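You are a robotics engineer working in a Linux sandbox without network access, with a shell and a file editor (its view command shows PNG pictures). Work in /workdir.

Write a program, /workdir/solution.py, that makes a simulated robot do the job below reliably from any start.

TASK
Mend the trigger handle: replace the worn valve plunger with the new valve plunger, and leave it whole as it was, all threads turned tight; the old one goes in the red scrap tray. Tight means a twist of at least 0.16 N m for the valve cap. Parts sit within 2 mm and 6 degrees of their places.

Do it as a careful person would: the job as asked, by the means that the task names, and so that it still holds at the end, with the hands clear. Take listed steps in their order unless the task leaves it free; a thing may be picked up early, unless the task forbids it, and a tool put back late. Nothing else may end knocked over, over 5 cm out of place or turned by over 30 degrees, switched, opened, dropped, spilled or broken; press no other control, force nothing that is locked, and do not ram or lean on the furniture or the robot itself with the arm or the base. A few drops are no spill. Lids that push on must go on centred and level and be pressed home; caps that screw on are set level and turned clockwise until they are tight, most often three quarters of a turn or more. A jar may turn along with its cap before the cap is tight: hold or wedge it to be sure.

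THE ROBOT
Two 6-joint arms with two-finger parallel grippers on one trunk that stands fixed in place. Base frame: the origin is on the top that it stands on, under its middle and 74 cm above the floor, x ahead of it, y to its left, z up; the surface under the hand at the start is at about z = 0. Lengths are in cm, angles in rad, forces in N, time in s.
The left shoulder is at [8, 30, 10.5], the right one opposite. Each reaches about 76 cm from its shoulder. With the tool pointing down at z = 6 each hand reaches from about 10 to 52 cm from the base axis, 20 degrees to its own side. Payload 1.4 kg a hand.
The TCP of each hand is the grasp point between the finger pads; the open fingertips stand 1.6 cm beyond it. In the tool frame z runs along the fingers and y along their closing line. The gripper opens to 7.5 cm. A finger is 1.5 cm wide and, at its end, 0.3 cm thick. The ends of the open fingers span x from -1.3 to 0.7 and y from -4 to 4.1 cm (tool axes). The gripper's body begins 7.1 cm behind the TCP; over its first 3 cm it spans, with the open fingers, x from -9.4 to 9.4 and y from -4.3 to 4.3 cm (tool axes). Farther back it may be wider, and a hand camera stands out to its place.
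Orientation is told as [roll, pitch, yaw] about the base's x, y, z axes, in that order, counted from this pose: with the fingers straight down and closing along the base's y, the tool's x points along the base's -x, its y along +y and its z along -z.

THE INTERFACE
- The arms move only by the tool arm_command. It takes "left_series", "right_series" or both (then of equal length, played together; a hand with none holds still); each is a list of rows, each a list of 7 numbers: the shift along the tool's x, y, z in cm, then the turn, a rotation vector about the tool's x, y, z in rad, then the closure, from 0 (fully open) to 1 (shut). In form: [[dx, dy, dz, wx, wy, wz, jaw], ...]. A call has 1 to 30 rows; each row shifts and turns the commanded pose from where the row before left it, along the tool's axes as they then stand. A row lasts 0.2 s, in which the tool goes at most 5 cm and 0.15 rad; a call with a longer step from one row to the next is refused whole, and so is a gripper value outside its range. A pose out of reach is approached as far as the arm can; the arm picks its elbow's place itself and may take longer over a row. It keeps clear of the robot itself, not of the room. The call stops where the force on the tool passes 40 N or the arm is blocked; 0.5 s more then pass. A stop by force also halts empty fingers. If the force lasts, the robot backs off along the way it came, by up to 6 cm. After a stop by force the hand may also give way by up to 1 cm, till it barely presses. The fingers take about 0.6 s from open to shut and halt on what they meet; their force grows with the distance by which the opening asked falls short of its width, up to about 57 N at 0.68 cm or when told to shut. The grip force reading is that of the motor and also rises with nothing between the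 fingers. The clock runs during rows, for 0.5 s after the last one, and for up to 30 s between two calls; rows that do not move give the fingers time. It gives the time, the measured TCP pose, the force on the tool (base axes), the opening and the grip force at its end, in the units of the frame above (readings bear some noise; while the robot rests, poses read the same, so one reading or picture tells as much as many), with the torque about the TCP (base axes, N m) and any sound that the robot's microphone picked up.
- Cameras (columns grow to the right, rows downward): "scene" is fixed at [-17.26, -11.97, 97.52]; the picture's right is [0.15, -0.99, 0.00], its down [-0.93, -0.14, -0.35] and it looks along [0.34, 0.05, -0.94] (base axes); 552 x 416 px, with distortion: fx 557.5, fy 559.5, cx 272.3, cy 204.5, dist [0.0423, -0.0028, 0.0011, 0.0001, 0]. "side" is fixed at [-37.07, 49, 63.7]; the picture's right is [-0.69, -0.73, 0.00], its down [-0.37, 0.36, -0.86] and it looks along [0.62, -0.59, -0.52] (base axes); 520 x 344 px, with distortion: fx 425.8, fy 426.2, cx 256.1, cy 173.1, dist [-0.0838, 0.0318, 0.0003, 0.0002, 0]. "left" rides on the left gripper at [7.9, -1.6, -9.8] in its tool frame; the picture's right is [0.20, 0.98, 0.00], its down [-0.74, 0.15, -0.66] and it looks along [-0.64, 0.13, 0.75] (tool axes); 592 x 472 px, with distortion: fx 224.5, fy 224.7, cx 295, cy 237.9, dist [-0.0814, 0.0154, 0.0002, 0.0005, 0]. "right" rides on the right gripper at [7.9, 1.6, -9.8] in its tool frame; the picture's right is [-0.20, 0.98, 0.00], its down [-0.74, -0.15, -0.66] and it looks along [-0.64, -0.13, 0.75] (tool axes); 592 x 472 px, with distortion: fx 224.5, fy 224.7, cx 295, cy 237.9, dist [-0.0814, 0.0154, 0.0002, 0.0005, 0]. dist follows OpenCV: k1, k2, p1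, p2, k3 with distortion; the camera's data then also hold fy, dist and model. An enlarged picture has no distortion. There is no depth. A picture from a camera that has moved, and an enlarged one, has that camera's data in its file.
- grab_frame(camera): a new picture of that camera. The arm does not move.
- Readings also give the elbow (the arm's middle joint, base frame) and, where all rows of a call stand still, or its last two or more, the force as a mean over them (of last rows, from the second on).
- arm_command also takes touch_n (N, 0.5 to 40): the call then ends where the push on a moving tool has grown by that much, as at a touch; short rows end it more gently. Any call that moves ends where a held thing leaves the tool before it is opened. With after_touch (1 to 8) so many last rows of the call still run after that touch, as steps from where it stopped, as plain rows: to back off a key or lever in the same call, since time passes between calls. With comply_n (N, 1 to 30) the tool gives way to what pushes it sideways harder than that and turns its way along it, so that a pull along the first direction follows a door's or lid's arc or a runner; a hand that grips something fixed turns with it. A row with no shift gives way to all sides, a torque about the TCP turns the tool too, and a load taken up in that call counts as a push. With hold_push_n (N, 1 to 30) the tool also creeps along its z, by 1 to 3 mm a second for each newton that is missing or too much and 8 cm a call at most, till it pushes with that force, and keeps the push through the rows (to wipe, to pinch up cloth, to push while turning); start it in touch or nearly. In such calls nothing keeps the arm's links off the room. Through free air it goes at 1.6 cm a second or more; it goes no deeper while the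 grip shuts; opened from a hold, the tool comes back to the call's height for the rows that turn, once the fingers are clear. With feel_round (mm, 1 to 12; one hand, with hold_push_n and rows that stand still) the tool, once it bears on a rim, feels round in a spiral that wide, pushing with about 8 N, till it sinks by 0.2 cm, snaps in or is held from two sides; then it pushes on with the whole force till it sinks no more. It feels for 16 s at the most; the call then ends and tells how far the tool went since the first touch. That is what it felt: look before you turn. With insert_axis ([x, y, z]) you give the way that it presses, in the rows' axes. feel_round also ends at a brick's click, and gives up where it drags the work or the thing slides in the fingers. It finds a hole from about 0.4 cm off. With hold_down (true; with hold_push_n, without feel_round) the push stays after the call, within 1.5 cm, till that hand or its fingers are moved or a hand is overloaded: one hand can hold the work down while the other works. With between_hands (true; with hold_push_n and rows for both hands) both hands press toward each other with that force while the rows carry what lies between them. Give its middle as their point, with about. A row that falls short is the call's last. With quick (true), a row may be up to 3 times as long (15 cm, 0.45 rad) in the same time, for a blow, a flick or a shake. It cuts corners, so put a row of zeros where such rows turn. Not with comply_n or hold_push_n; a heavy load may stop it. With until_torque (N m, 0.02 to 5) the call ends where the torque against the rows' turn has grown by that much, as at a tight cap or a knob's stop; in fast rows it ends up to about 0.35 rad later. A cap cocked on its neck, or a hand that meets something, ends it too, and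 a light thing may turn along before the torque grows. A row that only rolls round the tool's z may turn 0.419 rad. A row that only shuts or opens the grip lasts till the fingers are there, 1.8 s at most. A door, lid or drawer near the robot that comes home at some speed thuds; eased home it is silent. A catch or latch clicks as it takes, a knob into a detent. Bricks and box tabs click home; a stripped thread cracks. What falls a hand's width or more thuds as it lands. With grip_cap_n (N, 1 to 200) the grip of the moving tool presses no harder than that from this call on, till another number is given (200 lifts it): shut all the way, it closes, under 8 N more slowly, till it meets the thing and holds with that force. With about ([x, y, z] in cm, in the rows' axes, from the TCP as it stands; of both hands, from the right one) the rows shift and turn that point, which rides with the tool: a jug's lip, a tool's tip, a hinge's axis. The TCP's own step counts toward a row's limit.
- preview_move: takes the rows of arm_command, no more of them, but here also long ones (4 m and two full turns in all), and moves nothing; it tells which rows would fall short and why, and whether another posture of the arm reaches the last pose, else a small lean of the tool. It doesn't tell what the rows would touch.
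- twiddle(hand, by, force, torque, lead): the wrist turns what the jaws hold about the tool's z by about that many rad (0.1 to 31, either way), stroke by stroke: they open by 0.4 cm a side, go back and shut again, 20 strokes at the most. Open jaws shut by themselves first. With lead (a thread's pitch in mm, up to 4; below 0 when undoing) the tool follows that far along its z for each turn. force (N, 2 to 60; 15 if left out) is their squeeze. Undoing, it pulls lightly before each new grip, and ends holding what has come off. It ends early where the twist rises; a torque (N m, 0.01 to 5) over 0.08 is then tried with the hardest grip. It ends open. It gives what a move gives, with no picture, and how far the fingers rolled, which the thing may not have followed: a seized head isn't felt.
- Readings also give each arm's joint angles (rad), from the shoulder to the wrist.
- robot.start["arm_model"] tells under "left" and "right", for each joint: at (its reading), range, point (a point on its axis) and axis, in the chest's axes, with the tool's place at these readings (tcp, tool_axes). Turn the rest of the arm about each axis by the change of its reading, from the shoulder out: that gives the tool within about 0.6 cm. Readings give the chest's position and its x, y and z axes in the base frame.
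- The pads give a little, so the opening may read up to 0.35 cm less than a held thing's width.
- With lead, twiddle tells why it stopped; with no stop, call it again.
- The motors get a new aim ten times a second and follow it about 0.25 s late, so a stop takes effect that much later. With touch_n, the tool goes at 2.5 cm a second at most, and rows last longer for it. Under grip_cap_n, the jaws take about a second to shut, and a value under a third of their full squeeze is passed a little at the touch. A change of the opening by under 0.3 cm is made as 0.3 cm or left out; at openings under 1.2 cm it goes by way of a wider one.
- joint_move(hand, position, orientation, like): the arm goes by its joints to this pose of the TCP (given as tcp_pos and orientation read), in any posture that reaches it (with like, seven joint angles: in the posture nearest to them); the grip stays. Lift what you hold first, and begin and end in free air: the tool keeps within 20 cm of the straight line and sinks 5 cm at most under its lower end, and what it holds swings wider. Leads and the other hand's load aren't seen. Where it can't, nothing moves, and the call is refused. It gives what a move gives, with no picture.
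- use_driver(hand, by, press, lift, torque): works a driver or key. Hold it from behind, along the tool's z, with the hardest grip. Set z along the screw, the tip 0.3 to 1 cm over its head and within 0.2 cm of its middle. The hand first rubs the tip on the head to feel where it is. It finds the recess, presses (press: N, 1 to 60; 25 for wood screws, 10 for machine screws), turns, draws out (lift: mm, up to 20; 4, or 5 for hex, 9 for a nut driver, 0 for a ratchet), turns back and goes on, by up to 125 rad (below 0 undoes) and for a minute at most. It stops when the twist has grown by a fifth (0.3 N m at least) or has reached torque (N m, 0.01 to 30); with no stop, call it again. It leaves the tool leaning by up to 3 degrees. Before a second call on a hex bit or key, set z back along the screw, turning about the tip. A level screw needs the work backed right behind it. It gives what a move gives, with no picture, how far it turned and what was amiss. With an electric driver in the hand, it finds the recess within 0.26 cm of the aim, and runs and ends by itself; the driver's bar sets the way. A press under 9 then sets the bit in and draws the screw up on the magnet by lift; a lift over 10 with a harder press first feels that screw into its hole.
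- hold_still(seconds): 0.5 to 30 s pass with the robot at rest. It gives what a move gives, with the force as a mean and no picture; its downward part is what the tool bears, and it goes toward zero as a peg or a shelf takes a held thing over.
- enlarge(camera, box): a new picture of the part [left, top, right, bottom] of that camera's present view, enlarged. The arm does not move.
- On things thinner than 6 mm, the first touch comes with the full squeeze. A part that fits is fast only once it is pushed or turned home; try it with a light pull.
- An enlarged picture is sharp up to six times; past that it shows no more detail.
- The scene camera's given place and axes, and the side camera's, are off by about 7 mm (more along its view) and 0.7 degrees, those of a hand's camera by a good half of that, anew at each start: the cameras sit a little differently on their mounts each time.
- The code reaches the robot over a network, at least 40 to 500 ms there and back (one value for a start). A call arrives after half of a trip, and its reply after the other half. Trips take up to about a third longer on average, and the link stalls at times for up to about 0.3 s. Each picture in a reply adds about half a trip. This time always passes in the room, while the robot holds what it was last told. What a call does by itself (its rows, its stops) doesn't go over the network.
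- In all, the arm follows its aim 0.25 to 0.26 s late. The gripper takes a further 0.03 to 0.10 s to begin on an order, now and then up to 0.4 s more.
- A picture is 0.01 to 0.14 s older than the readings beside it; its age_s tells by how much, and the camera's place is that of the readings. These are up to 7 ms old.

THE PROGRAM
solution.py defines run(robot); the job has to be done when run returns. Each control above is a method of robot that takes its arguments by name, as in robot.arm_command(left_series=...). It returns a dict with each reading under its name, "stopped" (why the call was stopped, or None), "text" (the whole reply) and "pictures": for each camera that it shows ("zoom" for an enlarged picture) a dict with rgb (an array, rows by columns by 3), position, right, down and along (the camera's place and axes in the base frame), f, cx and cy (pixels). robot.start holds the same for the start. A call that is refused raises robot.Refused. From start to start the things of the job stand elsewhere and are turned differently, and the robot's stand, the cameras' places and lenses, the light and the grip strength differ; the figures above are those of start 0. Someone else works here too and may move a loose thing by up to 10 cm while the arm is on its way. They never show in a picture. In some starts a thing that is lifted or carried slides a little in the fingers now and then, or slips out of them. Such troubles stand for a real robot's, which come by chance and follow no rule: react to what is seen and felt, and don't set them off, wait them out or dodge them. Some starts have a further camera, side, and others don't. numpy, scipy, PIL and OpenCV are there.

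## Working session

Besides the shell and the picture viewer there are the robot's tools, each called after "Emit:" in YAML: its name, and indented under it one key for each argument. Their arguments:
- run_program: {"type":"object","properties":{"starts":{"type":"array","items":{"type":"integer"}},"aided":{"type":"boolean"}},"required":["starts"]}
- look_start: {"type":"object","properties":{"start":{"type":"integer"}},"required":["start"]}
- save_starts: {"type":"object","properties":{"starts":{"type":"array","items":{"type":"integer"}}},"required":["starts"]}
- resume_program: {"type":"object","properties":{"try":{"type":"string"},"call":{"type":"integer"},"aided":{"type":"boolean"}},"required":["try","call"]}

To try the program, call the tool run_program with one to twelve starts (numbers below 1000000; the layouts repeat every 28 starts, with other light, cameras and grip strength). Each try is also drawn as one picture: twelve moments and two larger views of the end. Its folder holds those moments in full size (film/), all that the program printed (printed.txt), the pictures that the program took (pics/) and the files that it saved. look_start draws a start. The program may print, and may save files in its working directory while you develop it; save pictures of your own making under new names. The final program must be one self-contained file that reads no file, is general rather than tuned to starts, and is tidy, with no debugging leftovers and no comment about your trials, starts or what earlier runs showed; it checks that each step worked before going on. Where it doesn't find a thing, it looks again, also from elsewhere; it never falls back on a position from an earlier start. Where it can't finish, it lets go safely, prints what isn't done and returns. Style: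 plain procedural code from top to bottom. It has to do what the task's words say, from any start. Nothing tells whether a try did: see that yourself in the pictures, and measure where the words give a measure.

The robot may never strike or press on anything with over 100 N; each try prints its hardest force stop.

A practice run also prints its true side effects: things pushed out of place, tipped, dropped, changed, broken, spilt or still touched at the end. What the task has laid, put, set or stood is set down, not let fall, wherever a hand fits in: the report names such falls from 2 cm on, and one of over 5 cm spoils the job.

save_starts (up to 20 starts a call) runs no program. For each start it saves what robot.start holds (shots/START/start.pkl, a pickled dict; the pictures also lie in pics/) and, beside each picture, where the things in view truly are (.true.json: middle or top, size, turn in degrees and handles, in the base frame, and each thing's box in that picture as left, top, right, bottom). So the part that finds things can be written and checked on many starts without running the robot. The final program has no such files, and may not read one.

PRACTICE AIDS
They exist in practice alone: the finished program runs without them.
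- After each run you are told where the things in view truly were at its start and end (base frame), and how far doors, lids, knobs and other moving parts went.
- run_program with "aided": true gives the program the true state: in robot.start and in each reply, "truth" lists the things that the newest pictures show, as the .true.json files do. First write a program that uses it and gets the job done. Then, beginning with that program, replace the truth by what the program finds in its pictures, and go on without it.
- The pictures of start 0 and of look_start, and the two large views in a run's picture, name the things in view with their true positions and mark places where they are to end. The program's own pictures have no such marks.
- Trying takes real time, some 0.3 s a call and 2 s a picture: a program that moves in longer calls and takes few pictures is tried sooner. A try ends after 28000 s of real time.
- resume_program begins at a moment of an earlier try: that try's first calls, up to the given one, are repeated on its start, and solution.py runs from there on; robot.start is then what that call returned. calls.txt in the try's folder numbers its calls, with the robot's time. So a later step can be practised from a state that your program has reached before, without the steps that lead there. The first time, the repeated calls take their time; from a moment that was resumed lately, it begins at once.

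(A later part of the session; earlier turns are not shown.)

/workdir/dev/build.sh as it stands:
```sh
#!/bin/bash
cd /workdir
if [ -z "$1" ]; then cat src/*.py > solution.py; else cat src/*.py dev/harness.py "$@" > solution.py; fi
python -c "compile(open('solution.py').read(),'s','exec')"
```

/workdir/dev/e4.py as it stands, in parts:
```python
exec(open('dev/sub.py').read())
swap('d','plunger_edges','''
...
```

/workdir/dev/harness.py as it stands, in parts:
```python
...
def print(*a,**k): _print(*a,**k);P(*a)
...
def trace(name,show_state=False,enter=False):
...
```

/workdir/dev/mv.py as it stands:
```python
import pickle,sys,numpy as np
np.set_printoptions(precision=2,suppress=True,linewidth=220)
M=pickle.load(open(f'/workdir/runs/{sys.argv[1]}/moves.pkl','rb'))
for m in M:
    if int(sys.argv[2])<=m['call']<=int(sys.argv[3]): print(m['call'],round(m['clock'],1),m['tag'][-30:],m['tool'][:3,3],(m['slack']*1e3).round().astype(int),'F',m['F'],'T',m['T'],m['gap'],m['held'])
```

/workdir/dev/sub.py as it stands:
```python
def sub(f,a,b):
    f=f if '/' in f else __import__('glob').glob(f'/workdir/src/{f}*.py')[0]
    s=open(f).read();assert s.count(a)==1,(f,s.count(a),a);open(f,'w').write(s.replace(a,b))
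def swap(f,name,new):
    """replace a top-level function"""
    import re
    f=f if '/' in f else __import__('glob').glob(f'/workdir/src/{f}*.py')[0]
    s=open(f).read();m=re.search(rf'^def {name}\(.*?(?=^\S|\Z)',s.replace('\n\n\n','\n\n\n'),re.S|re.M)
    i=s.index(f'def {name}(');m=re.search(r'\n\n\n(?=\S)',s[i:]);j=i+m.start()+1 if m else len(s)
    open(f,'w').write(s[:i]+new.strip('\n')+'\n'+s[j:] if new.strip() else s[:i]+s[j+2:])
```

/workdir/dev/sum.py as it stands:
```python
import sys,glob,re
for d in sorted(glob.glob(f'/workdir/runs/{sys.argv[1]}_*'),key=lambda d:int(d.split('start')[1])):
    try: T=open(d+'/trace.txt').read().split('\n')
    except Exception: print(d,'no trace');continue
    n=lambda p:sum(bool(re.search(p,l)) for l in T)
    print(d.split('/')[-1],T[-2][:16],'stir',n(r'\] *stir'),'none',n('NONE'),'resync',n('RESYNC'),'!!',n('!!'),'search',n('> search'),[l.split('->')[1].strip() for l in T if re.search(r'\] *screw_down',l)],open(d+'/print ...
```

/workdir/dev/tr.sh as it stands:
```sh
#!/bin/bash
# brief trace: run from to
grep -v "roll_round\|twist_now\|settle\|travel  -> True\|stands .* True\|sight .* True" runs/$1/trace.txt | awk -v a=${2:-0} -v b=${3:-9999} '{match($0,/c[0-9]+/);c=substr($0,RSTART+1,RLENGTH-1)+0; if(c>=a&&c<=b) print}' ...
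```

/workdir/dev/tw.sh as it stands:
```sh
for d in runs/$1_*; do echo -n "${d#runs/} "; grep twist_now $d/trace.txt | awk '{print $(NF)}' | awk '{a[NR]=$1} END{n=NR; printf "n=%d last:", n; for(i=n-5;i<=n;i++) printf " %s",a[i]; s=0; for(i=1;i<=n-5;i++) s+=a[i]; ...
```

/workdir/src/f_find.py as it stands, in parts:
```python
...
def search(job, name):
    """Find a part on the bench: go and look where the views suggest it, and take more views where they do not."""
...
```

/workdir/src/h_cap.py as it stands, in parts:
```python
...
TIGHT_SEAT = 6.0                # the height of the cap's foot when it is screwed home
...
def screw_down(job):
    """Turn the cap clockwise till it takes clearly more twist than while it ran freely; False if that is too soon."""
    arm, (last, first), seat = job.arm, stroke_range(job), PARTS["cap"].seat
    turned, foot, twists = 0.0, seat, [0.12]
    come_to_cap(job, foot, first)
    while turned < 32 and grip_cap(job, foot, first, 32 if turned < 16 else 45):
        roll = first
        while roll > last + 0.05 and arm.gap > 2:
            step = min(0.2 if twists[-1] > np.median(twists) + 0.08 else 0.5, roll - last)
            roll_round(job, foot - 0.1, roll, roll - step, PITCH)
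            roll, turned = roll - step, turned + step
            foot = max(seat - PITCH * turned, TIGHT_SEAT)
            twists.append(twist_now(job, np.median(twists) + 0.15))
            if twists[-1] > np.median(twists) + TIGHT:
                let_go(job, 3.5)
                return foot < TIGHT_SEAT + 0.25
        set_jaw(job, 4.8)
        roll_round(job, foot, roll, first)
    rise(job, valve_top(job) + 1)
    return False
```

Emit:
run_program:
  starts: [1991,2020,2049,2078,2107,2136,2165,2194,2223,2252]

```text
start 1991: the program ran to its end; ended at 598 s after 303 calls; force stops 0; side effects: none; picture: runs/039_start1991/film.png
truly, at the start (base frame, cm): new valve plunger middle [21.2, 13.1, 2.3], turned 76.0 degrees; valve cap middle [14.5, 20.0, 7.6], turned -90.0 degrees; red scrap tray top [13.1, 49.6, 0.4], turned -93.0 degrees; plain trigger housing middle [46.9, -30.9, 2.3], turned -91.0 degrees; leaflet middle [39.3, 29.5, 13.3], turned -97.0 degrees; returns bench stock tray middle [50.0, -31.0, 2.3], turned -89.0 degrees; plain trigger housing middle [53.1, -30.8, 2.3], turned -86.0 degrees; red scrap tray middle [13.1, 49.6, 1.5], turned -93.0 degrees; spares board middle [12.0, -3.5, 0.8], turned -90.0 degrees
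truly, at the end (base frame, cm): new valve plunger middle [14.5, 20.0, 6.2], turned 108.0 degrees; valve spring middle [14.5, 20.0, 7.5], turned -80.0 degrees; valve cap middle [14.5, 20.0, 7.6], turned -54.0 degrees; worn valve plunger middle [12.9, 49.2, 2.7], turned 20.0 degrees; red scrap tray top [13.1, 49.6, 0.4], turned -93.0 degrees; plain trigger housing middle [46.9, -30.9, 2.3], turned -91.0 degrees; returns bench stock tray middle [50.0, -31.0, 2.3], turned -89.0 degrees; plain trigger housing middle [53.1, -30.8, 2.3], turned -86.0 degrees; leaflet middle [39.3, 29.5, 13.3], turned -97.0 degrees; spares board middle [12.0, -3.5, 0.8], turned -90.0 degrees; red scrap tray middle [13.1, 49.6, 1.5], turned -93.0 degrees

start 2020: the program ran to its end; ended at 544 s after 293 calls; force stops 0; side effects: none; picture: runs/039_start2020/film.png
truly, at the start (base frame, cm): new valve plunger middle [22.1, -27.9, 2.3], turned 24.0 degrees; valve cap middle [14.5, -20.0, 7.6], turned -90.0 degrees; red scrap tray top [16.4, 9.9, 0.4], turned -121.0 degrees; leaflet middle [41.2, -26.1, 13.3], turned -74.0 degrees; spares board middle [12.0, -43.5, 0.8], turned -90.0 degrees; red scrap tray middle [16.4, 9.9, 1.5], turned -121.0 degrees
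truly, at the end (base frame, cm): new valve plunger middle [14.5, -20.0, 6.3], turned 91.0 degrees; valve spring middle [14.5, -20.0, 7.5], turned -73.0 degrees; valve cap middle [14.5, -20.0, 7.6], turned -47.0 degrees; worn valve plunger middle [16.6, 9.8, 2.7], turned -121.0 degrees; red scrap tray top [16.4, 9.9, 0.4], turned -121.0 degrees; leaflet middle [41.2, -26.1, 13.3], turned -74.0 degrees; spares board middle [12.0, -43.5, 0.8], turned -90.0 degrees; red scrap tray middle [16.4, 9.9, 1.5], turned -121.0 degrees

start 2049: the program ran to its end; ended at 585 s after 324 calls; force stops 0; side effects: none; picture: runs/039_start2049/film.png
truly, at the start (base frame, cm): new valve plunger middle [6.5, 3.6, 2.3], turned 17.0 degrees; valve cap middle [14.5, 20.0, 7.6], turned -90.0 degrees; red scrap tray top [9.2, 50.2, 0.4], turned -125.0 degrees; plain trigger housing middle [46.9, -30.9, 2.3], turned -91.0 degrees; leaflet middle [39.4, 33.0, 13.3], turned -75.0 degrees; returns bench stock tray middle [50.0, -31.0, 2.3], turned -89.0 degrees; plain trigger housing middle [53.1, -30.8, 2.3], turned -86.0 degrees; spares board middle [12.0, -3.5, 0.8], turned -90.0 degrees; red scrap tray middle [9.2, 50.2, 1.5], turned -125.0 degrees
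truly, at the end (base frame, cm): new valve plunger middle [14.5, 20.0, 6.3], turned -114.0 degrees; valve spring middle [14.4, 20.0, 7.5], turned -105.0 degrees; valve cap middle [14.5, 20.0, 7.6], turned -28.0 degrees; worn valve plunger middle [8.1, 49.4, 2.7], turned 19.0 degrees; red scrap tray top [9.2, 50.2, 0.4], turned -125.0 degrees; plain trigger housing middle [46.9, -30.9, 2.3], turned -91.0 degrees; returns bench stock tray middle [50.0, -31.0, 2.3], turned -89.0 degrees; plain trigger housing middle [53.1, -30.8, 2.3], turned -86.0 degrees; spares board middle [12.0, -3.5, 0.8], turned -90.0 degrees; leaflet middle [39.4, 33.0, 13.3], turned -75.0 degrees; red scrap tray middle [9.2, 50.2, 1.5], turned -125.0 degrees
Picking up again: the worn plunger slipped out of the fingers.

start 2078: the program ran to its end; ended at 571 s after 312 calls; force stops 0; side effects: none; picture: runs/039_start2078/film.png
truly, at the start (base frame, cm): new valve plunger middle [15.1, -6.6, 2.3], turned 76.0 degrees; valve cap middle [14.5, 10.0, 7.6], turned -90.0 degrees; red scrap tray top [19.7, 36.3, 0.4], turned -85.0 degrees; plain trigger housing middle [46.9, -40.9, 2.3], turned -91.0 degrees; returns bench stock tray middle [50.0, -41.0, 2.3], turned -89.0 degrees; plain trigger housing middle [53.1, -40.8, 2.3], turned -86.0 degrees; red scrap tray middle [19.7, 36.3, 1.5], turned -85.0 degrees; leaflet middle [39.0, 4.3, 13.3], turned -83.0 degrees; spares board middle [12.0, -13.5, 0.8], turned -90.0 degrees
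truly, at the end (base frame, cm): new valve plunger middle [14.5, 10.0, 6.3], turned 61.0 degrees; valve spring middle [14.5, 10.1, 7.5], turned -92.0 degrees; valve cap middle [14.5, 10.0, 7.6], turned -54.0 degrees; worn valve plunger middle [20.5, 37.0, 2.7], turned 33.0 degrees; red scrap tray top [19.7, 36.3, 0.4], turned -85.0 degrees; plain trigger housing middle [46.9, -40.9, 2.3], turned -91.0 degrees; returns bench stock tray middle [50.0, -41.0, 2.3], turned -89.0 degrees; plain trigger housing middle [53.1, -40.8, 2.3], turned -86.0 degrees; leaflet middle [39.0, 4.3, 13.3], turned -83.0 degrees; spares board middle [12.0, -13.5, 0.8], turned -90.0 degrees; red scrap tray middle [19.7, 36.3, 1.5], turned -85.0 degrees

start 2107: the program ran to its end; ended at 595 s after 307 calls; force stops 0; side effects: none; picture: runs/039_start2107/film.png
truly, at the start (base frame, cm): new valve plunger middle [16.8, 0.3, 2.3], turned 95.0 degrees; valve cap middle [39.2, -24.4, 7.6], turned 135.0 degrees; red scrap tray top [58.3, -47.6, 0.4], turned 108.0 degrees; leaflet middle [25.2, -53.6, 13.3], turned 140.0 degrees; red scrap tray middle [58.3, -47.6, 1.5], turned 108.0 degrees; spares board middle [24.4, -6.0, 0.8], turned 135.0 degrees
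truly, at the end (base frame, cm): new valve plunger middle [39.2, -24.4, 6.3], turned 30.0 degrees; valve spring middle [39.2, -24.4, 7.5], turned 123.0 degrees; valve cap middle [39.2, -24.4, 7.6], turned 171.0 degrees; worn valve plunger middle [56.8, -49.4, 2.7], turned 125.0 degrees; red scrap tray top [58.3, -47.6, 0.4], turned 108.0 degrees; spares board middle [24.4, -6.0, 0.8], turned 135.0 degrees; leaflet middle [25.2, -53.6, 13.3], turned 140.0 degrees; red scrap tray middle [58.3, -47.6, 1.5], turned 108.0 degrees

start 2136: the program ran to its end; ended at 545 s after 312 calls; force stops 0; side effects: none; picture: runs/039_start2136/film.png
truly, at the start (base frame, cm): new valve plunger middle [25.8, 12.8, 2.3], turned -11.0 degrees; valve cap middle [14.5, 20.0, 7.6], turned -90.0 degrees; red scrap tray top [12.7, 47.8, 0.4], turned -60.0 degrees; plain trigger housing middle [46.9, -30.9, 2.3], turned -91.0 degrees; leaflet middle [41.6, 22.4, 13.3], turned -92.0 degrees; returns bench stock tray middle [50.0, -31.0, 2.3], turned -89.0 degrees; plain trigger housing middle [53.1, -30.8, 2.3], turned -86.0 degrees; red scrap tray middle [12.7, 47.8, 1.5], turned -60.0 degrees; spares board middle [12.0, -3.5, 0.8], turned -90.0 degrees
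truly, at the end (base frame, cm): new valve plunger middle [14.5, 20.0, 6.3], turned 28.0 degrees; valve spring middle [14.5, 20.1, 7.5], turned -26.0 degrees; valve cap middle [14.5, 20.0, 7.6], turned -44.0 degrees; worn valve plunger middle [12.6, 47.5, 2.7], turned 21.0 degrees; red scrap tray top [12.7, 47.8, 0.4], turned -60.0 degrees; plain trigger housing middle [46.9, -30.9, 2.3], turned -91.0 degrees; returns bench stock tray middle [50.0, -31.0, 2.3], turned -89.0 degrees; plain trigger housing middle [53.1, -30.8, 2.3], turned -86.0 degrees; leaflet middle [41.6, 22.4, 13.3], turned -92.0 degrees; spares board middle [12.0, -3.5, 0.8], turned -90.0 degrees; red scrap tray middle [12.7, 47.8, 1.5], turned -60.0 degrees

start 2165: the program ran to its end; ended at 609 s after 325 calls; force stops 0; side effects: none; picture: runs/039_start2165/film.png
truly, at the start (base frame, cm): new valve plunger middle [6.0, -12.6, 2.3], turned 30.0 degrees; valve cap middle [14.5, -20.0, 7.6], turned -90.0 degrees; red scrap tray top [22.6, 8.2, 0.4], turned -120.0 degrees; spares board middle [12.0, -43.5, 0.8], turned -90.0 degrees; leaflet middle [35.3, -28.4, 13.3], turned -71.0 degrees; red scrap tray middle [22.6, 8.2, 1.5], turned -120.0 degrees; plain trigger housing middle [46.9, -70.9, 2.3], turned -91.0 degrees; returns bench stock tray middle [50.0, -71.0, 2.3], turned -89.0 degrees; plain trigger housing middle [53.1, -70.8, 2.3], turned -86.0 degrees
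truly, at the end (base frame, cm): new valve plunger middle [14.5, -20.0, 6.3], turned 35.0 degrees; valve spring middle [14.5, -20.0, 7.5], turned -109.0 degrees; valve cap middle [14.5, -20.0, 7.6], turned -46.0 degrees; worn valve plunger middle [22.9, 7.0, 2.7], turned -62.0 degrees; red scrap tray top [22.6, 8.2, 0.4], turned -120.0 degrees; leaflet middle [35.3, -28.4, 13.3], turned -71.0 degrees; spares board middle [12.0, -43.5, 0.8], turned -90.0 degrees; red scrap tray middle [22.6, 8.2, 1.5], turned -120.0 degrees

start 2194: the program ran to its end; ended at 549 s after 302 calls; force stops 0; side effects: none; picture: runs/039_start2194/film.png
truly, at the start (base frame, cm): new valve plunger middle [9.9, -55.8, 2.3], turned 176.0 degrees; valve cap middle [14.5, -20.0, 7.6], turned -90.0 degrees; red scrap tray top [20.5, 12.1, 0.4], turned -97.0 degrees; leaflet middle [47.8, -26.3, 13.3], turned -89.0 degrees; spares board middle [12.0, -43.5, 0.8], turned -90.0 degrees; red scrap tray middle [20.5, 12.1, 1.5], turned -97.0 degrees
truly, at the end (base frame, cm): new valve plunger middle [14.5, -20.0, 6.3], turned -64.0 degrees; valve spring middle [14.5, -20.0, 7.5], turned -89.0 degrees; valve cap middle [14.5, -20.0, 7.6], turned -61.0 degrees; worn valve plunger middle [20.4, 10.9, 2.7], turned -124.0 degrees; red scrap tray top [20.5, 12.1, 0.4], turned -97.0 degrees; spares board middle [12.0, -43.5, 0.8], turned -90.0 degrees; red scrap tray middle [20.5, 12.1, 1.5], turned -97.0 degrees; leaflet middle [47.8, -26.3, 13.3], turned -89.0 degrees

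start 2223: the program ran to its end; ended at 606 s after 286 calls; force stops 0; side effects: none; picture: runs/039_start2223/film.png
truly, at the start (base frame, cm): new valve plunger middle [21.5, 17.9, 2.3], turned 180.0 degrees; valve cap middle [14.5, 20.0, 7.6], turned -90.0 degrees; red scrap tray top [10.8, 52.5, 0.4], turned -92.0 degrees; leaflet middle [40.4, 21.4, 13.3], turned -81.0 degrees; plain trigger housing middle [46.9, -30.9, 2.3], turned -91.0 degrees; returns bench stock tray middle [50.0, -31.0, 2.3], turned -89.0 degrees; plain trigger housing middle [53.1, -30.8, 2.3], turned -86.0 degrees; spares board middle [12.0, -3.5, 0.8], turned -90.0 degrees; red scrap tray middle [10.8, 52.5, 1.5], turned -92.0 degrees
truly, at the end (base frame, cm): new valve plunger middle [14.5, 20.0, 6.3], turned -169.0 degrees; valve spring middle [14.5, 20.0, 7.5], turned -92.0 degrees; valve cap middle [14.5, 20.0, 7.6], turned -40.0 degrees; worn valve plunger middle [10.8, 52.9, 2.7], turned 26.0 degrees; red scrap tray top [10.8, 52.5, 0.4], turned -92.0 degrees; plain trigger housing middle [46.9, -30.9, 2.3], turned -91.0 degrees; returns bench stock tray middle [50.0, -31.0, 2.3], turned -89.0 degrees; plain trigger housing middle [53.1, -30.8, 2.3], turned -86.0 degrees; leaflet middle [40.4, 21.4, 13.3], turned -81.0 degrees; spares board middle [12.0, -3.5, 0.8], turned -90.0 degrees; red scrap tray middle [10.8, 52.5, 1.5], turned -92.0 degrees

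start 2252: the program ran to its end; ended at 691 s after 452 calls; force stops 0; side effects: none; picture: runs/039_start2252/film.png
truly, at the start (base frame, cm): new valve plunger middle [8.0, -12.4, 2.3], turned 45.0 degrees; valve cap middle [39.2, -24.4, 7.6], turned 135.0 degrees; red scrap tray top [67.5, -37.4, 0.4], turned 108.0 degrees; leaflet middle [30.1, -47.6, 13.3], turned 122.0 degrees; spares board middle [24.4, -6.0, 0.8], turned 135.0 degrees; red scrap tray middle [67.5, -37.4, 1.5], turned 108.0 degrees
truly, at the end (base frame, cm): new valve plunger middle [39.3, -24.4, 6.3], turned -83.0 degrees; valve spring middle [39.3, -24.4, 7.5], turned -150.0 degrees; valve cap middle [39.2, -24.4, 7.6], turned 38.0 degrees; worn valve plunger middle [63.6, -33.7, 1.1], turned 66.0 degrees; red scrap tray top [67.5, -37.4, 0.4], turned 108.0 degrees; leaflet middle [30.7, -48.4, 13.3], turned 122.0 degrees; spares board middle [24.4, -6.0, 0.8], turned 135.0 degrees; red scrap tray middle [67.5, -37.4, 1.5], turned 108.0 degrees
```

```bash
cd /workdir && python dev/sum.py 039 | cut -c1-140; dev/tw.sh 039; dev/tr.sh 039_start2252 0 9999 125 | grep -v "fit .*share" | head -70
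```

```text
039_start1991 [598s c303] END stir 0 none 0 resync 0 !! 0 search 1 ['True'] 
039_start2020 [544s c293] END stir 0 none 0 resync 0 !! 0 search 1 ['True'] 
039_start2049 [585s c324] END stir 0 none 6 resync 0 !! 0 search 1 ['True'] Picking up again: the worn plunger slipped out of the fingers.
039_start2078 [571s c312] END stir 0 none 2 resync 0 !! 0 search 1 ['True'] 
039_start2107 [595s c307] END stir 0 none 0 resync 0 !! 0 search 1 ['True'] 
039_start2136 [545s c312] END stir 0 none 2 resync 1 !! 0 search 1 ['True'] 
039_start2165 [609s c325] END stir 1 none 4 resync 0 !! 0 search 1 ['True'] 
039_start2194 [549s c302] END stir 0 none 6 resync 0 !! 0 search 1 ['True'] 
039_start2223 [606s c286] END stir 0 none 0 resync 0 !! 0 search 1 ['True'] 
039_start2252 [691s c452] END stir 0 none 1 resync 0 !! 0 search 1 ['True'] 
039_start1991 n=39 last: 0.14 0.14 0.13 0.16 0.38 0.71 mean 0.13
039_start2020 n=39 last: 0.11 0.15 0.09 0.21 0.32 0.38 mean 0.11
039_start2049 n=38 last: 0.10 0.09 0.07 0.07 0.18 0.60 mean 0.11
039_start2078 n=38 last: 0.08 0.11 0.10 0.07 0.19 0.49 mean 0.11
039_start2107 n=39 last: 0.12 0.13 0.08 0.24 0.31 0.38 mean 0.12
039_start2136 n=38 last: 0.08 0.12 0.12 0.10 0.12 0.66 mean 0.10
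039_start2165 n=38 last: 0.10 0.11 0.09 0.09 0.22 0.37 mean 0.10
039_start2194 n=39 last: 0.07 0.06 0.13 0.21 0.31 0.42 mean 0.11
039_start2223 n=38 last: 0.09 0.11 0.12 0.13 0.17 0.51 mean 0.11
039_start2252 n=53 last: 0.15 0.10 0.06 0.17 0.08 0.37 mean 0.11
[0s c0] {'leaflet': array([ 31. , -47. , 2.19]), 'handle': array([ 40.2 , -24.33, 2.38]), 'tray': array([ 68. , -37. , 1.91])
[0s c0] travel None -> False tcp [ 30.87 -29.33 18.28] tilt[28.3 1.1] gap 7.5
[8s c4] travel None -> False tcp [ 33.1 -32.17 13.64] tilt[ 4.1 -0.3] gap 7.5
[8s c4] travel None -> False tcp [ 33.1 -32.17 13.64] tilt[ 4.1 -0.3] gap 7.5
[16s c8] travel None -> False tcp [ 31.36 -18.98 13.85] tilt[4.7 1.9] gap 7.5
[16s c8] travel None -> False tcp [ 31.36 -18.98 13.85] tilt[4.7 1.9] gap 7.5
[16s c8] travel None -> False tcp [ 31.36 -18.98 13.85] tilt[4.7 1.9] gap 7.5
[23s c12] travel None -> False tcp [ 37.06 -25.99 18.09] tilt[17.4 2.2] gap 7.5
[23s c12] travel None -> False tcp [ 37.06 -25.99 18.09] tilt[17.4 2.2] gap 7.5
[25s c14] cal right [ 0. 0.4 -0. 5.5 1. -2.2] H [ 39.36 -24.32 2.36] 
[25s c14] > search new plunger
[30s c15] lookout [ 7.59 -13.36 0. ] 11 0 -> True 
[30s c16] fit new plunger NONE 
[30s c16] stands new plunger -> False 
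[30s c18] search new plunger -> None 
[30s c18] > unscrew 
[30s c18] stroke_range -> (0.45, 1.50) 
[254s c164] unscrew -> True 
[254s c164] > park cap
[262s c166] crowded [ 18. -16. 0.] -> False 
[270s c173] lower 0.80 -0.90 -> 0.51 tcp [ 18.25 -15.97 3.48] tilt[ 0.9 -0.6] gap 2.9 foot [ 18.12 -15.91 0.51] tilt[-0. -0.2
[274s c177] park cap -> True 
[274s c177] > take_from_valve spring
[289s c184] close_on spring 3.00 -> True tcp [ 38.78 -24.47 11.99] tilt[31.8 5.4] gap 1.31 foot [ 39.52 -24.35 9.27] tilt[-0.
[295s c187] take_from_valve spring -> True 
[295s c187] > park spring
[299s c189] crowded [16. -6. 0.] -> False 
[307s c194] lower 0.80 -0.90 -> 0.72 tcp [15.81 -6.29 3.31] tilt[ 3.2 33.5] gap 1.29 foot [15.88 -5.42 0.73] tilt[ 0.5 -1.1]
[311s c198] park spring -> True 
[311s c198] > take_from_valve worn plunger
[331s c209] close_on worn plunger 3.85 -> True tcp [ 38.56 -24.46 12.43] tilt[31.2 5.4] gap 0.78 foot [ 39.17 -24.35 7.51] ti
[331s c210] take_from_valve worn plunger -> True 
[331s c210] > scrap worn plunger
[346s c220] lower 1.20 -1.50 0.40 -> -0.03 tcp [ 64.19 -31.53 4.36] tilt[ 22.9 -47.7] gap 0.78 foot [ 66.02 -34.18 0.78] tilt
[351s c226] lookout [ 67.2 -36.4 0. ] 14 1.40 -> False 
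[351s c226] lookout [ 67.2 -36.4 0. ] 14 -1.40 -> False 
[359s c227] lookout [ 39.36 -24.32 0. ] 14 0 -> True 
[359s c229] in_tray -> True 
[359s c229] scrap worn plunger -> True 
[359s c229] > take_from_bench new plunger
[376s c237] close_on new plunger 5.30 -> True tcp [ 8.25 -11.98 11. ] tilt[-23.8 21.7] gap 0.76 foot [ 7.79 -11.63 5.9 ] tilt
[376s c238] take_from_bench new plunger -> None 
[376s c238] > insert new plunger
[399s c258] lower 3.45 -0.40 -> -0.02 tcp [ 38.97 -24.35 9.02] tilt[31.2 5.3] gap 0.76 foot [ 39.39 -24.28 3.98] tilt[-0.1 -0
[404s c261] insert new plunger -> True 
[404s c261] > take_from_bench spring
[425s c272] close_on spring 5.30 -> True tcp [15.54 -6.1 8.49] tilt[-0. -0.8] gap 1.24 foot [15.55 -6.02 5.63] tilt[0.1 0.5]
[425s c273] take_from_bench spring -> None 
[425s c273] > insert spring
[447s c291] lower 2.60 -0.40 -> -0.05 tcp [ 39.32 -24.25 8.8 ] tilt[ 0.5 -1.9] gap 1.24 foot [ 39.31 -24.31 6.15] tilt[ 0. -0
[451s c294] insert spring -> True 
[451s c294] > take_from_bench cap
[468s c304] close_on cap 5.30 -> True tcp [ 17.61 -15.94 8.72] tilt[24.5 3.4] gap 2.92 foot [ 18.13 -15.88 5.86] tilt[0.2 0.2
[468s c305] take_from_bench cap -> None 
[468s c305] > insert cap
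[491s c324] lower 2.50 -0.40 -> -0.03 tcp [ 38.82 -24.34 9.54] tilt[21.8 2.7] gap 2.92 foot [ 39.28 -24.26 6.57] tilt[ 0.2 -0
[495s c327] insert cap -> True 
[495s c327] > screw_down 
[495s c327] stroke_range -> (0.45, 1.50) 
[688s c450] screw_down -> True 
[691s c452] END
```

View /workdir/runs/039_start2252/film.png

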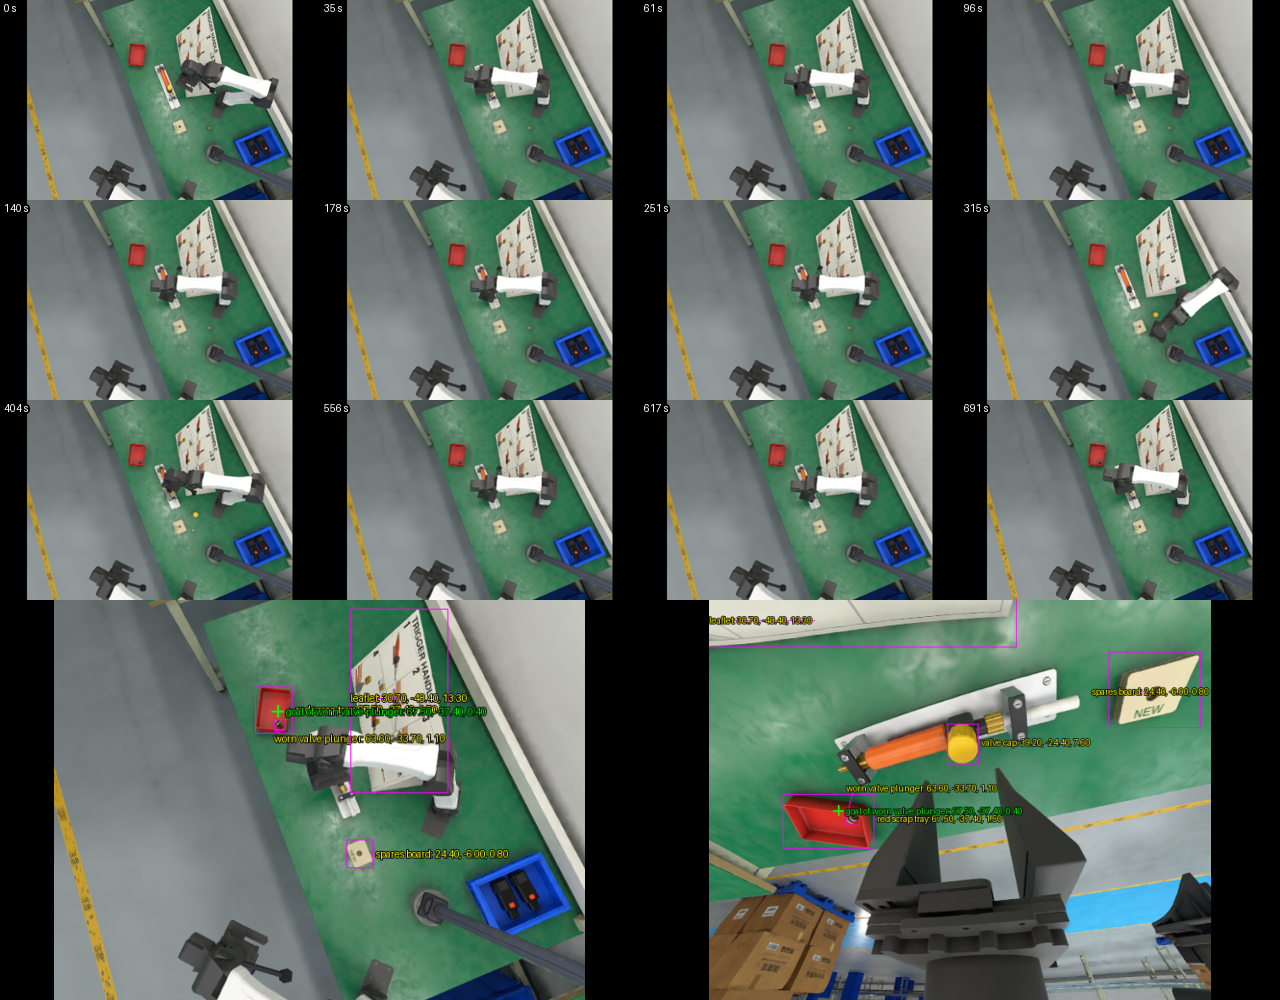

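```bash
cd /workdir && python - <<'EOF'
import re,glob
for d in sorted(glob.glob('runs/039_*')+glob.glob('runs/036_start1524')+glob.glob('runs/036_start1244')+glob.glob('runs/038_start1904')):
    T=open(d+'/trace.txt').read();T=T[T.index('> screw_down'):];tot=0;out=[];strokes=1
    for l in T.split('\n'):
        m=re.search(r'roll_round (\S+) (\S+) (\S+) (\S+) ->',l)
        if m: tot+=float(m[2])-float(m[3]);at=float(m[3])
        elif 'roll_round' in l: strokes+=1
        m=re.search(r'twist_now .*-> (\S+)',l)
        if m: out.append(f'{tot:.1f}({at:.1f}):{m[1]}')
    print(d[5:],strokes,' '.join(out[-(12 if '2252' in d or '1524' in d else 4):]))
EOF
python dev/mv.py 039_start2252 436 452 | cut -c1-170
```

```text
036_start1244 21 17.5(1.1):0.12 18.0(0.6):0.11 18.4(1.1):0.18 18.9(0.6):0.38
036_start1524 14 13.9(1.1):0.12 14.4(0.6):0.10 14.8(0.1):0.10 15.3(1.1):0.12 15.7(0.6):0.10 16.2(0.1):0.15 16.6(1.1):0.10 17.1(0.6):0.12 17.5(0.1):0.10 18.0(1.1):0.11 18.4(0.6):0.16 18.9(0.1):0.44
038_start1904 14 17.5(-1.4):0.09 18.0(-0.5):0.08 18.4(-0.9):0.11 18.9(-1.4):0.32
039_start1991 7 18.0(-1.5):0.13 18.5(1.0):0.16 19.0(0.5):0.38 19.2(0.3):0.71
039_start2020 7 18.0(-1.5):0.09 18.5(1.0):0.21 18.7(0.8):0.32 18.9(0.6):0.38
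039_start2049 7 17.5(-1.0):0.07 18.0(-1.5):0.07 18.5(1.0):0.18 19.0(0.5):0.60
039_start2078 7 17.5(-1.0):0.10 18.0(-1.5):0.07 18.5(1.0):0.19 19.0(0.5):0.49
039_start2107 7 18.0(-1.5):0.08 18.5(1.0):0.24 18.7(0.8):0.31 18.9(0.6):0.38
039_start2136 7 17.5(-1.0):0.12 18.0(-1.5):0.10 18.5(1.0):0.12 19.0(0.5):0.66
039_start2165 7 17.5(-1.0):0.09 18.0(-1.5):0.09 18.5(1.0):0.22 18.7(0.8):0.37
039_start2194 7 18.0(-1.5):0.13 18.5(1.0):0.21 18.7(0.8):0.31 18.9(0.6):0.42
039_start2223 7 17.5(-1.0):0.12 18.0(-1.5):0.13 18.5(1.0):0.17 19.0(0.5):0.51
039_start2252 18 14.7(0.5):0.11 15.2(1.0):0.11 15.7(0.5):0.11 15.8(0.5):0.11 16.3(1.0):0.11 16.8(0.5):0.11 16.8(0.5):0.15 17.3(1.0):0.10 17.8(0.5):0.06 17.9(0.5):0.17 18.4(1.0):0.08 18.9(0.5):0.37
436 667.7 screw_down/roll_round [ 39.45 -24.38   8.97] [ 11 -26  17 -15  -5 -12] F [8.8 1.4 1.7] T [-0.08  0.06 -0.05] 4.78 None
437 669.3 screw_down [ 39.33 -24.39   8.93] [ 10 -23  12 -15  -5  -3] F [7.  1.3 1. ] T [0.05 0.09 0.01] 2.88 None
438 671.0 screw_down/roll_round [ 39.19 -24.49   8.72] [ -5  15 -16  -3  10  29] F [-8.1 -2.   0.5] T [0.14 0.13 0.1 ] 2.88 None
439 672.6 screw_down/roll_round [ 39.09 -24.39   8.68] [ -5  22 -25   4  -3  37] F [-6.8 -1.3  0. ] T [0.02 0.37 0.06] 2.88 None
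440 673.5 screw_down/roll_round [ 39.14 -24.44   8.66] [ -3  20 -23 -20  21  26] F [-10.1  -2.   -0.1] T [ 0.32 -0.09  0.17] 2.88 None
441 674.7 screw_down [ 39.51 -24.39   8.62] [ -3  21 -23  -4  17  18] F [-7.8 -1.3 -2. ] T [0.07 0.03 0.07] 4.78 None
442 677.4 screw_down/roll_round [ 39.4  -24.31   8.97] [  8 -26  19 -15  16 -14] F [7.1 1.3 2.1] T [ 0.05  0.12 -0.08] 4.78 None
443 679.0 screw_down [ 39.31 -24.33   8.95] [  7 -19   9 -10  15  -3] F [ 4.4 -0.7  0.4] T [ 0.11  0.14 -0.05] 2.9 None
444 680.7 screw_down/roll_round [ 39.22 -24.4    8.76] [ -8  17 -16  -3   8  34] F [-6.5 -1.7  0.2] T [0.04 0.31 0.08] 2.9 None
445 682.3 screw_down/roll_round [ 39.19 -24.35   8.71] [ -9  19 -19  -1  -6  54] F [-8.3 -1.1 -0.1] T [-0.01  0.2   0.39] 2.9 None
446 683.0 screw_down/twist_now [ 39.19 -24.35   8.71] [ -8  19 -19  -1  -5  50] F [-7.3 -0.6  0.1] T [0.07 0.18 0.35] 2.9 None
447 683.7 screw_down/twist_now [ 39.19 -24.35   8.71] [ -8  19 -19  -1  -5  50] F [-8.3 -1.4 -0.5] T [0.11 0.15 0.37] 2.9 None
448 684.7 screw_down [ 39.2  -24.32   8.78] [ 0 -1  2 -4  4  2] F [1.6 0.3 0.5] T [ 0.03  0.09 -0.02] 2.9 None
449 685.8 screw_down [ 39.17 -24.33   8.76] [ 0  0 -1 -3  4  2] F [-2.   0.1 -1. ] T [ 0.01 -0.02  0.  ] 4.9 None
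450 687.8 screw_down [ 39.19 -24.37  12.09] [  9 -20 -29  18   4   9] F [ 0.6 -0.2 -4.4] T [ 0.07 -0.07  0.  ] 4.9 None
451 688.7  [ 39.18 -24.37  12.18] [  8 -20 -25  15   4   9] F [-0.3 -1.  -3.5] T [ 0.05 -0.08  0.02] 4.9 None
452 690.7  [ 39.24 -24.41  15.72] [  0  22 -18  11   4  15] F [-9.  -2.2 -5.6] T [ 0.01 -0.06  0.06] 4.9 None
```

```bash
cd /workdir && python - <<'EOF'
exec(open('dev/sub.py').read())
sub('h','''            step = min(0.2 if twists[-1] > np.median(twists) + 0.08 else 0.5, roll - last)
''','''            nearly_home = foot < TIGHT_SEAT + 0.025 or twists[-1] > np.median(twists) + 0.08
            step = min(0.15 if nearly_home else 0.5, roll - last)
''')
sub('h','while roll > last + 0.05 and','while roll > last + 0.1 and')
EOF
dev/build.sh dev/none.py && awk 'length>120' src/*.py; python -c "print([(n,n%28) for n in (2281,2310,2339,2368,2397,2426,2455,2484,2505,2532)])"
```

```text
[(2281, 13), (2310, 14), (2339, 15), (2368, 16), (2397, 17), (2426, 18), (2455, 19), (2484, 20), (2505, 13), (2532, 12)]
```

Emit:
run_program:
  starts: [2281,2310,2339,2368,2397,2426,2455,2484,2505,2532]

```text
start 2281: the program ran to its end; ended at 642 s after 308 calls; force stops 0; side effects: none; picture: runs/040_start2281/film.png
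truly, at the start (base frame, cm): new valve plunger middle [45.1, -22.8, 2.3], turned -139.0 degrees; valve cap middle [39.2, -24.4, 7.6], turned 135.0 degrees; red scrap tray top [60.5, -31.2, 0.4], turned 98.0 degrees; red scrap tray middle [60.5, -31.2, 1.5], turned 98.0 degrees; leaflet middle [24.3, -55.1, 13.3], turned 140.0 degrees; spares board middle [24.4, -6.0, 0.8], turned 135.0 degrees
truly, at the end (base frame, cm): new valve plunger middle [39.2, -24.4, 6.2], turned -139.0 degrees; valve spring middle [39.3, -24.4, 7.5], turned 119.0 degrees; valve cap middle [39.2, -24.4, 7.6], turned -173.0 degrees; worn valve plunger middle [59.3, -32.6, 1.1], turned 92.0 degrees; red scrap tray top [60.5, -31.2, 0.4], turned 98.0 degrees; red scrap tray middle [60.5, -31.2, 1.5], turned 98.0 degrees; spares board middle [24.4, -6.0, 0.8], turned 135.0 degrees; leaflet middle [24.3, -55.1, 13.3], turned 140.0 degrees

start 2310: the program ran to its end; ended at 519 s after 307 calls; force stops 0; side effects: none; picture: runs/040_start2310/film.png
truly, at the start (base frame, cm): new valve plunger middle [19.2, 15.5, 2.3], turned 128.0 degrees; valve cap middle [14.5, 20.0, 7.6], turned -90.0 degrees; red scrap tray top [10.6, 48.9, 0.4], turned -61.0 degrees; plain trigger housing middle [46.9, -30.9, 2.3], turned -91.0 degrees; returns bench stock tray middle [50.0, -31.0, 2.3], turned -89.0 degrees; plain trigger housing middle [53.1, -30.8, 2.3], turned -86.0 degrees; leaflet middle [46.1, 21.7, 13.3], turned -73.0 degrees; red scrap tray middle [10.6, 48.9, 1.5], turned -61.0 degrees; spares board middle [12.0, -3.5, 0.8], turned -90.0 degrees
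truly, at the end (base frame, cm): new valve plunger middle [14.5, 20.0, 6.3], turned 80.0 degrees; valve spring middle [14.5, 20.0, 7.5], turned -69.0 degrees; valve cap middle [14.5, 20.0, 7.6], turned -56.0 degrees; worn valve plunger middle [9.9, 48.2, 2.7], turned 38.0 degrees; red scrap tray top [10.6, 48.9, 0.4], turned -61.0 degrees; plain trigger housing middle [46.9, -30.9, 2.3], turned -91.0 degrees; returns bench stock tray middle [50.0, -31.0, 2.3], turned -89.0 degrees; plain trigger housing middle [53.1, -30.8, 2.3], turned -86.0 degrees; spares board middle [12.0, -3.5, 0.8], turned -90.0 degrees; leaflet middle [46.1, 21.7, 13.3], turned -73.0 degrees; red scrap tray middle [10.6, 48.9, 1.5], turned -61.0 degrees

start 2339: the program ran to its end; ended at 528 s after 309 calls; force stops 0; side effects: none; picture: runs/040_start2339/film.png
truly, at the start (base frame, cm): new valve plunger middle [19.4, -4.0, 2.3], turned -94.0 degrees; valve cap middle [14.5, 20.0, 7.6], turned -90.0 degrees; red scrap tray top [6.4, 49.6, 0.4], turned -97.0 degrees; plain trigger housing middle [46.9, -30.9, 2.3], turned -91.0 degrees; leaflet middle [42.3, 24.3, 13.3], turned -93.0 degrees; returns bench stock tray middle [50.0, -31.0, 2.3], turned -89.0 degrees; plain trigger housing middle [53.1, -30.8, 2.3], turned -86.0 degrees; red scrap tray middle [6.4, 49.6, 1.5], turned -97.0 degrees; spares board middle [12.0, -3.5, 0.8], turned -90.0 degrees
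truly, at the end (base frame, cm): new valve plunger middle [14.5, 20.0, 6.3], turned -76.0 degrees; valve spring middle [14.4, 20.1, 7.5], turned -72.0 degrees; valve cap middle [14.5, 20.0, 7.6], turned -52.0 degrees; worn valve plunger middle [6.7, 50.5, 2.7], turned 49.0 degrees; red scrap tray top [6.4, 49.6, 0.4], turned -97.0 degrees; plain trigger housing middle [46.9, -30.9, 2.3], turned -91.0 degrees; returns bench stock tray middle [50.0, -31.0, 2.3], turned -89.0 degrees; plain trigger housing middle [53.1, -30.8, 2.3], turned -86.0 degrees; spares board middle [12.0, -3.5, 0.8], turned -90.0 degrees; leaflet middle [42.3, 24.3, 13.3], turned -93.0 degrees; red scrap tray middle [6.4, 49.6, 1.5], turned -97.0 degrees

start 2368: the program ran to its end; ended at 629 s after 312 calls; force stops 0; side effects: none; picture: runs/040_start2368/film.png
truly, at the start (base frame, cm): new valve plunger middle [11.8, -18.4, 2.3], turned -46.0 degrees; valve cap middle [39.2, -24.4, 7.6], turned 135.0 degrees; red scrap tray top [60.5, -32.8, 0.4], turned 129.0 degrees; leaflet middle [30.6, -49.6, 13.3], turned 128.0 degrees; red scrap tray middle [60.5, -32.8, 1.5], turned 129.0 degrees; spares board middle [24.4, -6.0, 0.8], turned 135.0 degrees
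truly, at the end (base frame, cm): new valve plunger middle [39.2, -24.4, 6.3], turned -41.0 degrees; valve spring middle [39.3, -24.4, 7.5], turned 133.0 degrees; valve cap middle [39.2, -24.4, 7.6], turned 107.0 degrees; worn valve plunger middle [57.0, -29.6, 1.1], turned 74.0 degrees; red scrap tray top [60.5, -32.8, 0.4], turned 129.0 degrees; red scrap tray middle [60.5, -32.8, 1.5], turned 129.0 degrees; leaflet middle [30.8, -49.9, 13.3], turned 128.0 degrees; spares board middle [24.4, -6.0, 0.8], turned 135.0 degrees

start 2397: the program ran to its end; ended at 559 s after 306 calls; force stops 0; side effects: none; picture: runs/040_start2397/film.png
truly, at the start (base frame, cm): new valve plunger middle [11.7, 3.7, 2.3], turned 92.0 degrees; valve cap middle [14.5, 20.0, 7.6], turned -90.0 degrees; red scrap tray top [17.4, 53.0, 0.4], turned -112.0 degrees; plain trigger housing middle [46.9, -30.9, 2.3], turned -91.0 degrees; returns bench stock tray middle [50.0, -31.0, 2.3], turned -89.0 degrees; plain trigger housing middle [53.1, -30.8, 2.3], turned -86.0 degrees; leaflet middle [46.7, 23.6, 13.3], turned -71.0 degrees; red scrap tray middle [17.4, 53.0, 1.5], turned -112.0 degrees; spares board middle [12.0, -3.5, 0.8], turned -90.0 degrees
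truly, at the end (base frame, cm): new valve plunger middle [14.5, 20.0, 6.3], turned 108.0 degrees; valve spring middle [14.5, 20.1, 7.5], turned -47.0 degrees; valve cap middle [14.5, 20.0, 7.6], turned -48.0 degrees; worn valve plunger middle [17.9, 54.6, 2.7], turned 12.0 degrees; red scrap tray top [17.4, 53.0, 0.4], turned -112.0 degrees; plain trigger housing middle [46.9, -30.9, 2.3], turned -91.0 degrees; returns bench stock tray middle [50.0, -31.0, 2.3], turned -89.0 degrees; plain trigger housing middle [53.1, -30.8, 2.3], turned -86.0 degrees; spares board middle [12.0, -3.5, 0.8], turned -90.0 degrees; leaflet middle [46.7, 23.6, 13.3], turned -71.0 degrees; red scrap tray middle [17.4, 53.0, 1.5], turned -112.0 degrees

start 2426: the program ran to its end; ended at 650 s after 360 calls; force stops 0; side effects: none; picture: runs/040_start2426/film.png
truly, at the start (base frame, cm): new valve plunger middle [52.1, 31.3, 2.3], turned -6.0 degrees; valve cap middle [39.2, 24.4, 7.6], turned 45.0 degrees; red scrap tray top [38.4, 4.0, 0.4], turned 59.0 degrees; spares board middle [57.6, 39.2, 0.8], turned 45.0 degrees; leaflet middle [27.3, 52.6, 13.3], turned 30.0 degrees; red scrap tray middle [38.4, 4.0, 1.5], turned 59.0 degrees
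truly, at the end (base frame, cm): new valve plunger middle [39.2, 24.4, 6.3], turned -16.0 degrees; valve spring middle [39.3, 24.4, 7.5], turned -70.0 degrees; valve cap middle [39.2, 24.4, 7.6], turned 97.0 degrees; worn valve plunger middle [38.6, 5.3, 2.7], turned 18.0 degrees; red scrap tray top [38.4, 4.0, 0.4], turned 59.0 degrees; red scrap tray middle [38.4, 4.0, 1.5], turned 59.0 degrees; spares board middle [57.6, 39.2, 0.8], turned 45.0 degrees; leaflet middle [27.3, 52.6, 13.3], turned 30.0 degrees
Picking up again: the spring slipped out of the fingers.

start 2455: the program ran to its end; ended at 640 s after 339 calls; force stops 0; side effects: none; picture: runs/040_start2455/film.png
truly, at the start (base frame, cm): new valve plunger middle [20.9, -18.3, 2.3], turned 101.0 degrees; valve cap middle [14.5, -20.0, 7.6], turned -90.0 degrees; red scrap tray top [12.1, 11.7, 0.4], turned -96.0 degrees; leaflet middle [40.5, -27.3, 13.3], turned -71.0 degrees; spares board middle [12.0, -43.5, 0.8], turned -90.0 degrees; red scrap tray middle [12.1, 11.7, 1.5], turned -96.0 degrees
truly, at the end (base frame, cm): new valve plunger middle [14.5, -20.0, 6.3], turned 43.0 degrees; valve spring middle [14.5, -20.0, 7.5], turned -31.0 degrees; valve cap middle [14.5, -20.0, 7.6], turned -63.0 degrees; worn valve plunger middle [11.7, 9.5, 2.7], turned -115.0 degrees; red scrap tray top [12.1, 11.7, 0.4], turned -96.0 degrees; leaflet middle [40.5, -27.3, 13.3], turned -71.0 degrees; spares board middle [12.0, -43.5, 0.8], turned -90.0 degrees; red scrap tray middle [12.1, 11.7, 1.5], turned -96.0 degrees

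start 2484: the program ran to its end; ended at 656 s after 331 calls; force stops 0; side effects: none; picture: runs/040_start2484/film.png
truly, at the start (base frame, cm): new valve plunger middle [22.2, -1.0, 2.3], turned 24.0 degrees; valve cap middle [14.5, 20.0, 7.6], turned -90.0 degrees; red scrap tray top [16.7, 48.6, 0.4], turned -62.0 degrees; plain trigger housing middle [46.9, -30.9, 2.3], turned -91.0 degrees; leaflet middle [40.2, 21.2, 13.3], turned -103.0 degrees; returns bench stock tray middle [50.0, -31.0, 2.3], turned -89.0 degrees; plain trigger housing middle [53.1, -30.8, 2.3], turned -86.0 degrees; red scrap tray middle [16.7, 48.6, 1.5], turned -62.0 degrees; spares board middle [12.0, -3.5, 0.8], turned -90.0 degrees
truly, at the end (base frame, cm): new valve plunger middle [14.5, 20.0, 6.3], turned 59.0 degrees; valve spring middle [14.5, 20.0, 7.5], turned -93.0 degrees; valve cap middle [14.5, 20.0, 7.6], turned -40.0 degrees; worn valve plunger middle [15.9, 49.7, 2.7], turned 11.0 degrees; red scrap tray top [16.7, 48.6, 0.4], turned -62.0 degrees; plain trigger housing middle [46.9, -30.9, 2.3], turned -91.0 degrees; returns bench stock tray middle [50.0, -31.0, 2.3], turned -89.0 degrees; plain trigger housing middle [53.1, -30.8, 2.3], turned -86.0 degrees; leaflet middle [40.2, 21.2, 13.3], turned -103.0 degrees; spares board middle [12.0, -3.5, 0.8], turned -90.0 degrees; red scrap tray middle [16.7, 48.6, 1.5], turned -62.0 degrees

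start 2505: the program ran to its end; ended at 612 s after 316 calls; force stops 0; side effects: none; picture: runs/040_start2505/film.png
truly, at the start (base frame, cm): new valve plunger middle [45.1, -22.8, 2.3], turned -139.0 degrees; valve cap middle [39.2, -24.4, 7.6], turned 135.0 degrees; red scrap tray top [60.5, -31.2, 0.4], turned 98.0 degrees; red scrap tray middle [60.5, -31.2, 1.5], turned 98.0 degrees; leaflet middle [24.3, -55.1, 13.3], turned 140.0 degrees; spares board middle [24.4, -6.0, 0.8], turned 135.0 degrees
truly, at the end (base frame, cm): new valve plunger middle [39.2, -24.4, 6.3], turned -140.0 degrees; valve spring middle [39.3, -24.4, 7.5], turned 121.0 degrees; valve cap middle [39.2, -24.4, 7.6], turned -171.0 degrees; worn valve plunger middle [59.5, -30.9, 2.7], turned 171.0 degrees; red scrap tray top [60.5, -31.2, 0.4], turned 98.0 degrees; red scrap tray middle [60.5, -31.2, 1.5], turned 98.0 degrees; spares board middle [24.4, -6.0, 0.8], turned 135.0 degrees; leaflet middle [24.3, -55.1, 13.3], turned 140.0 degrees

start 2532: the program ran to its end; ended at 738 s after 483 calls; force stops 0; side effects: none; picture: runs/040_start2532/film.png
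truly, at the start (base frame, cm): new valve plunger middle [8.0, -12.4, 2.3], turned 45.0 degrees; valve cap middle [39.2, -24.4, 7.6], turned 135.0 degrees; red scrap tray top [67.5, -37.4, 0.4], turned 108.0 degrees; leaflet middle [30.3, -47.5, 13.3], turned 121.0 degrees; spares board middle [24.4, -6.0, 0.8], turned 135.0 degrees; red scrap tray middle [67.5, -37.4, 1.5], turned 108.0 degrees
truly, at the end (base frame, cm): new valve plunger middle [39.3, -24.4, 6.3], turned -94.0 degrees; valve spring middle [39.3, -24.4, 7.5], turned 121.0 degrees; valve cap middle [39.2, -24.4, 7.6], turned -168.0 degrees; worn valve plunger middle [63.4, -33.9, 1.1], turned 62.0 degrees; red scrap tray top [67.5, -37.4, 0.4], turned 108.0 degrees; leaflet middle [30.9, -48.5, 13.3], turned 122.0 degrees; spares board middle [24.4, -6.0, 0.8], turned 135.0 degrees; red scrap tray middle [67.5, -37.4, 1.5], turned 108.0 degrees
```

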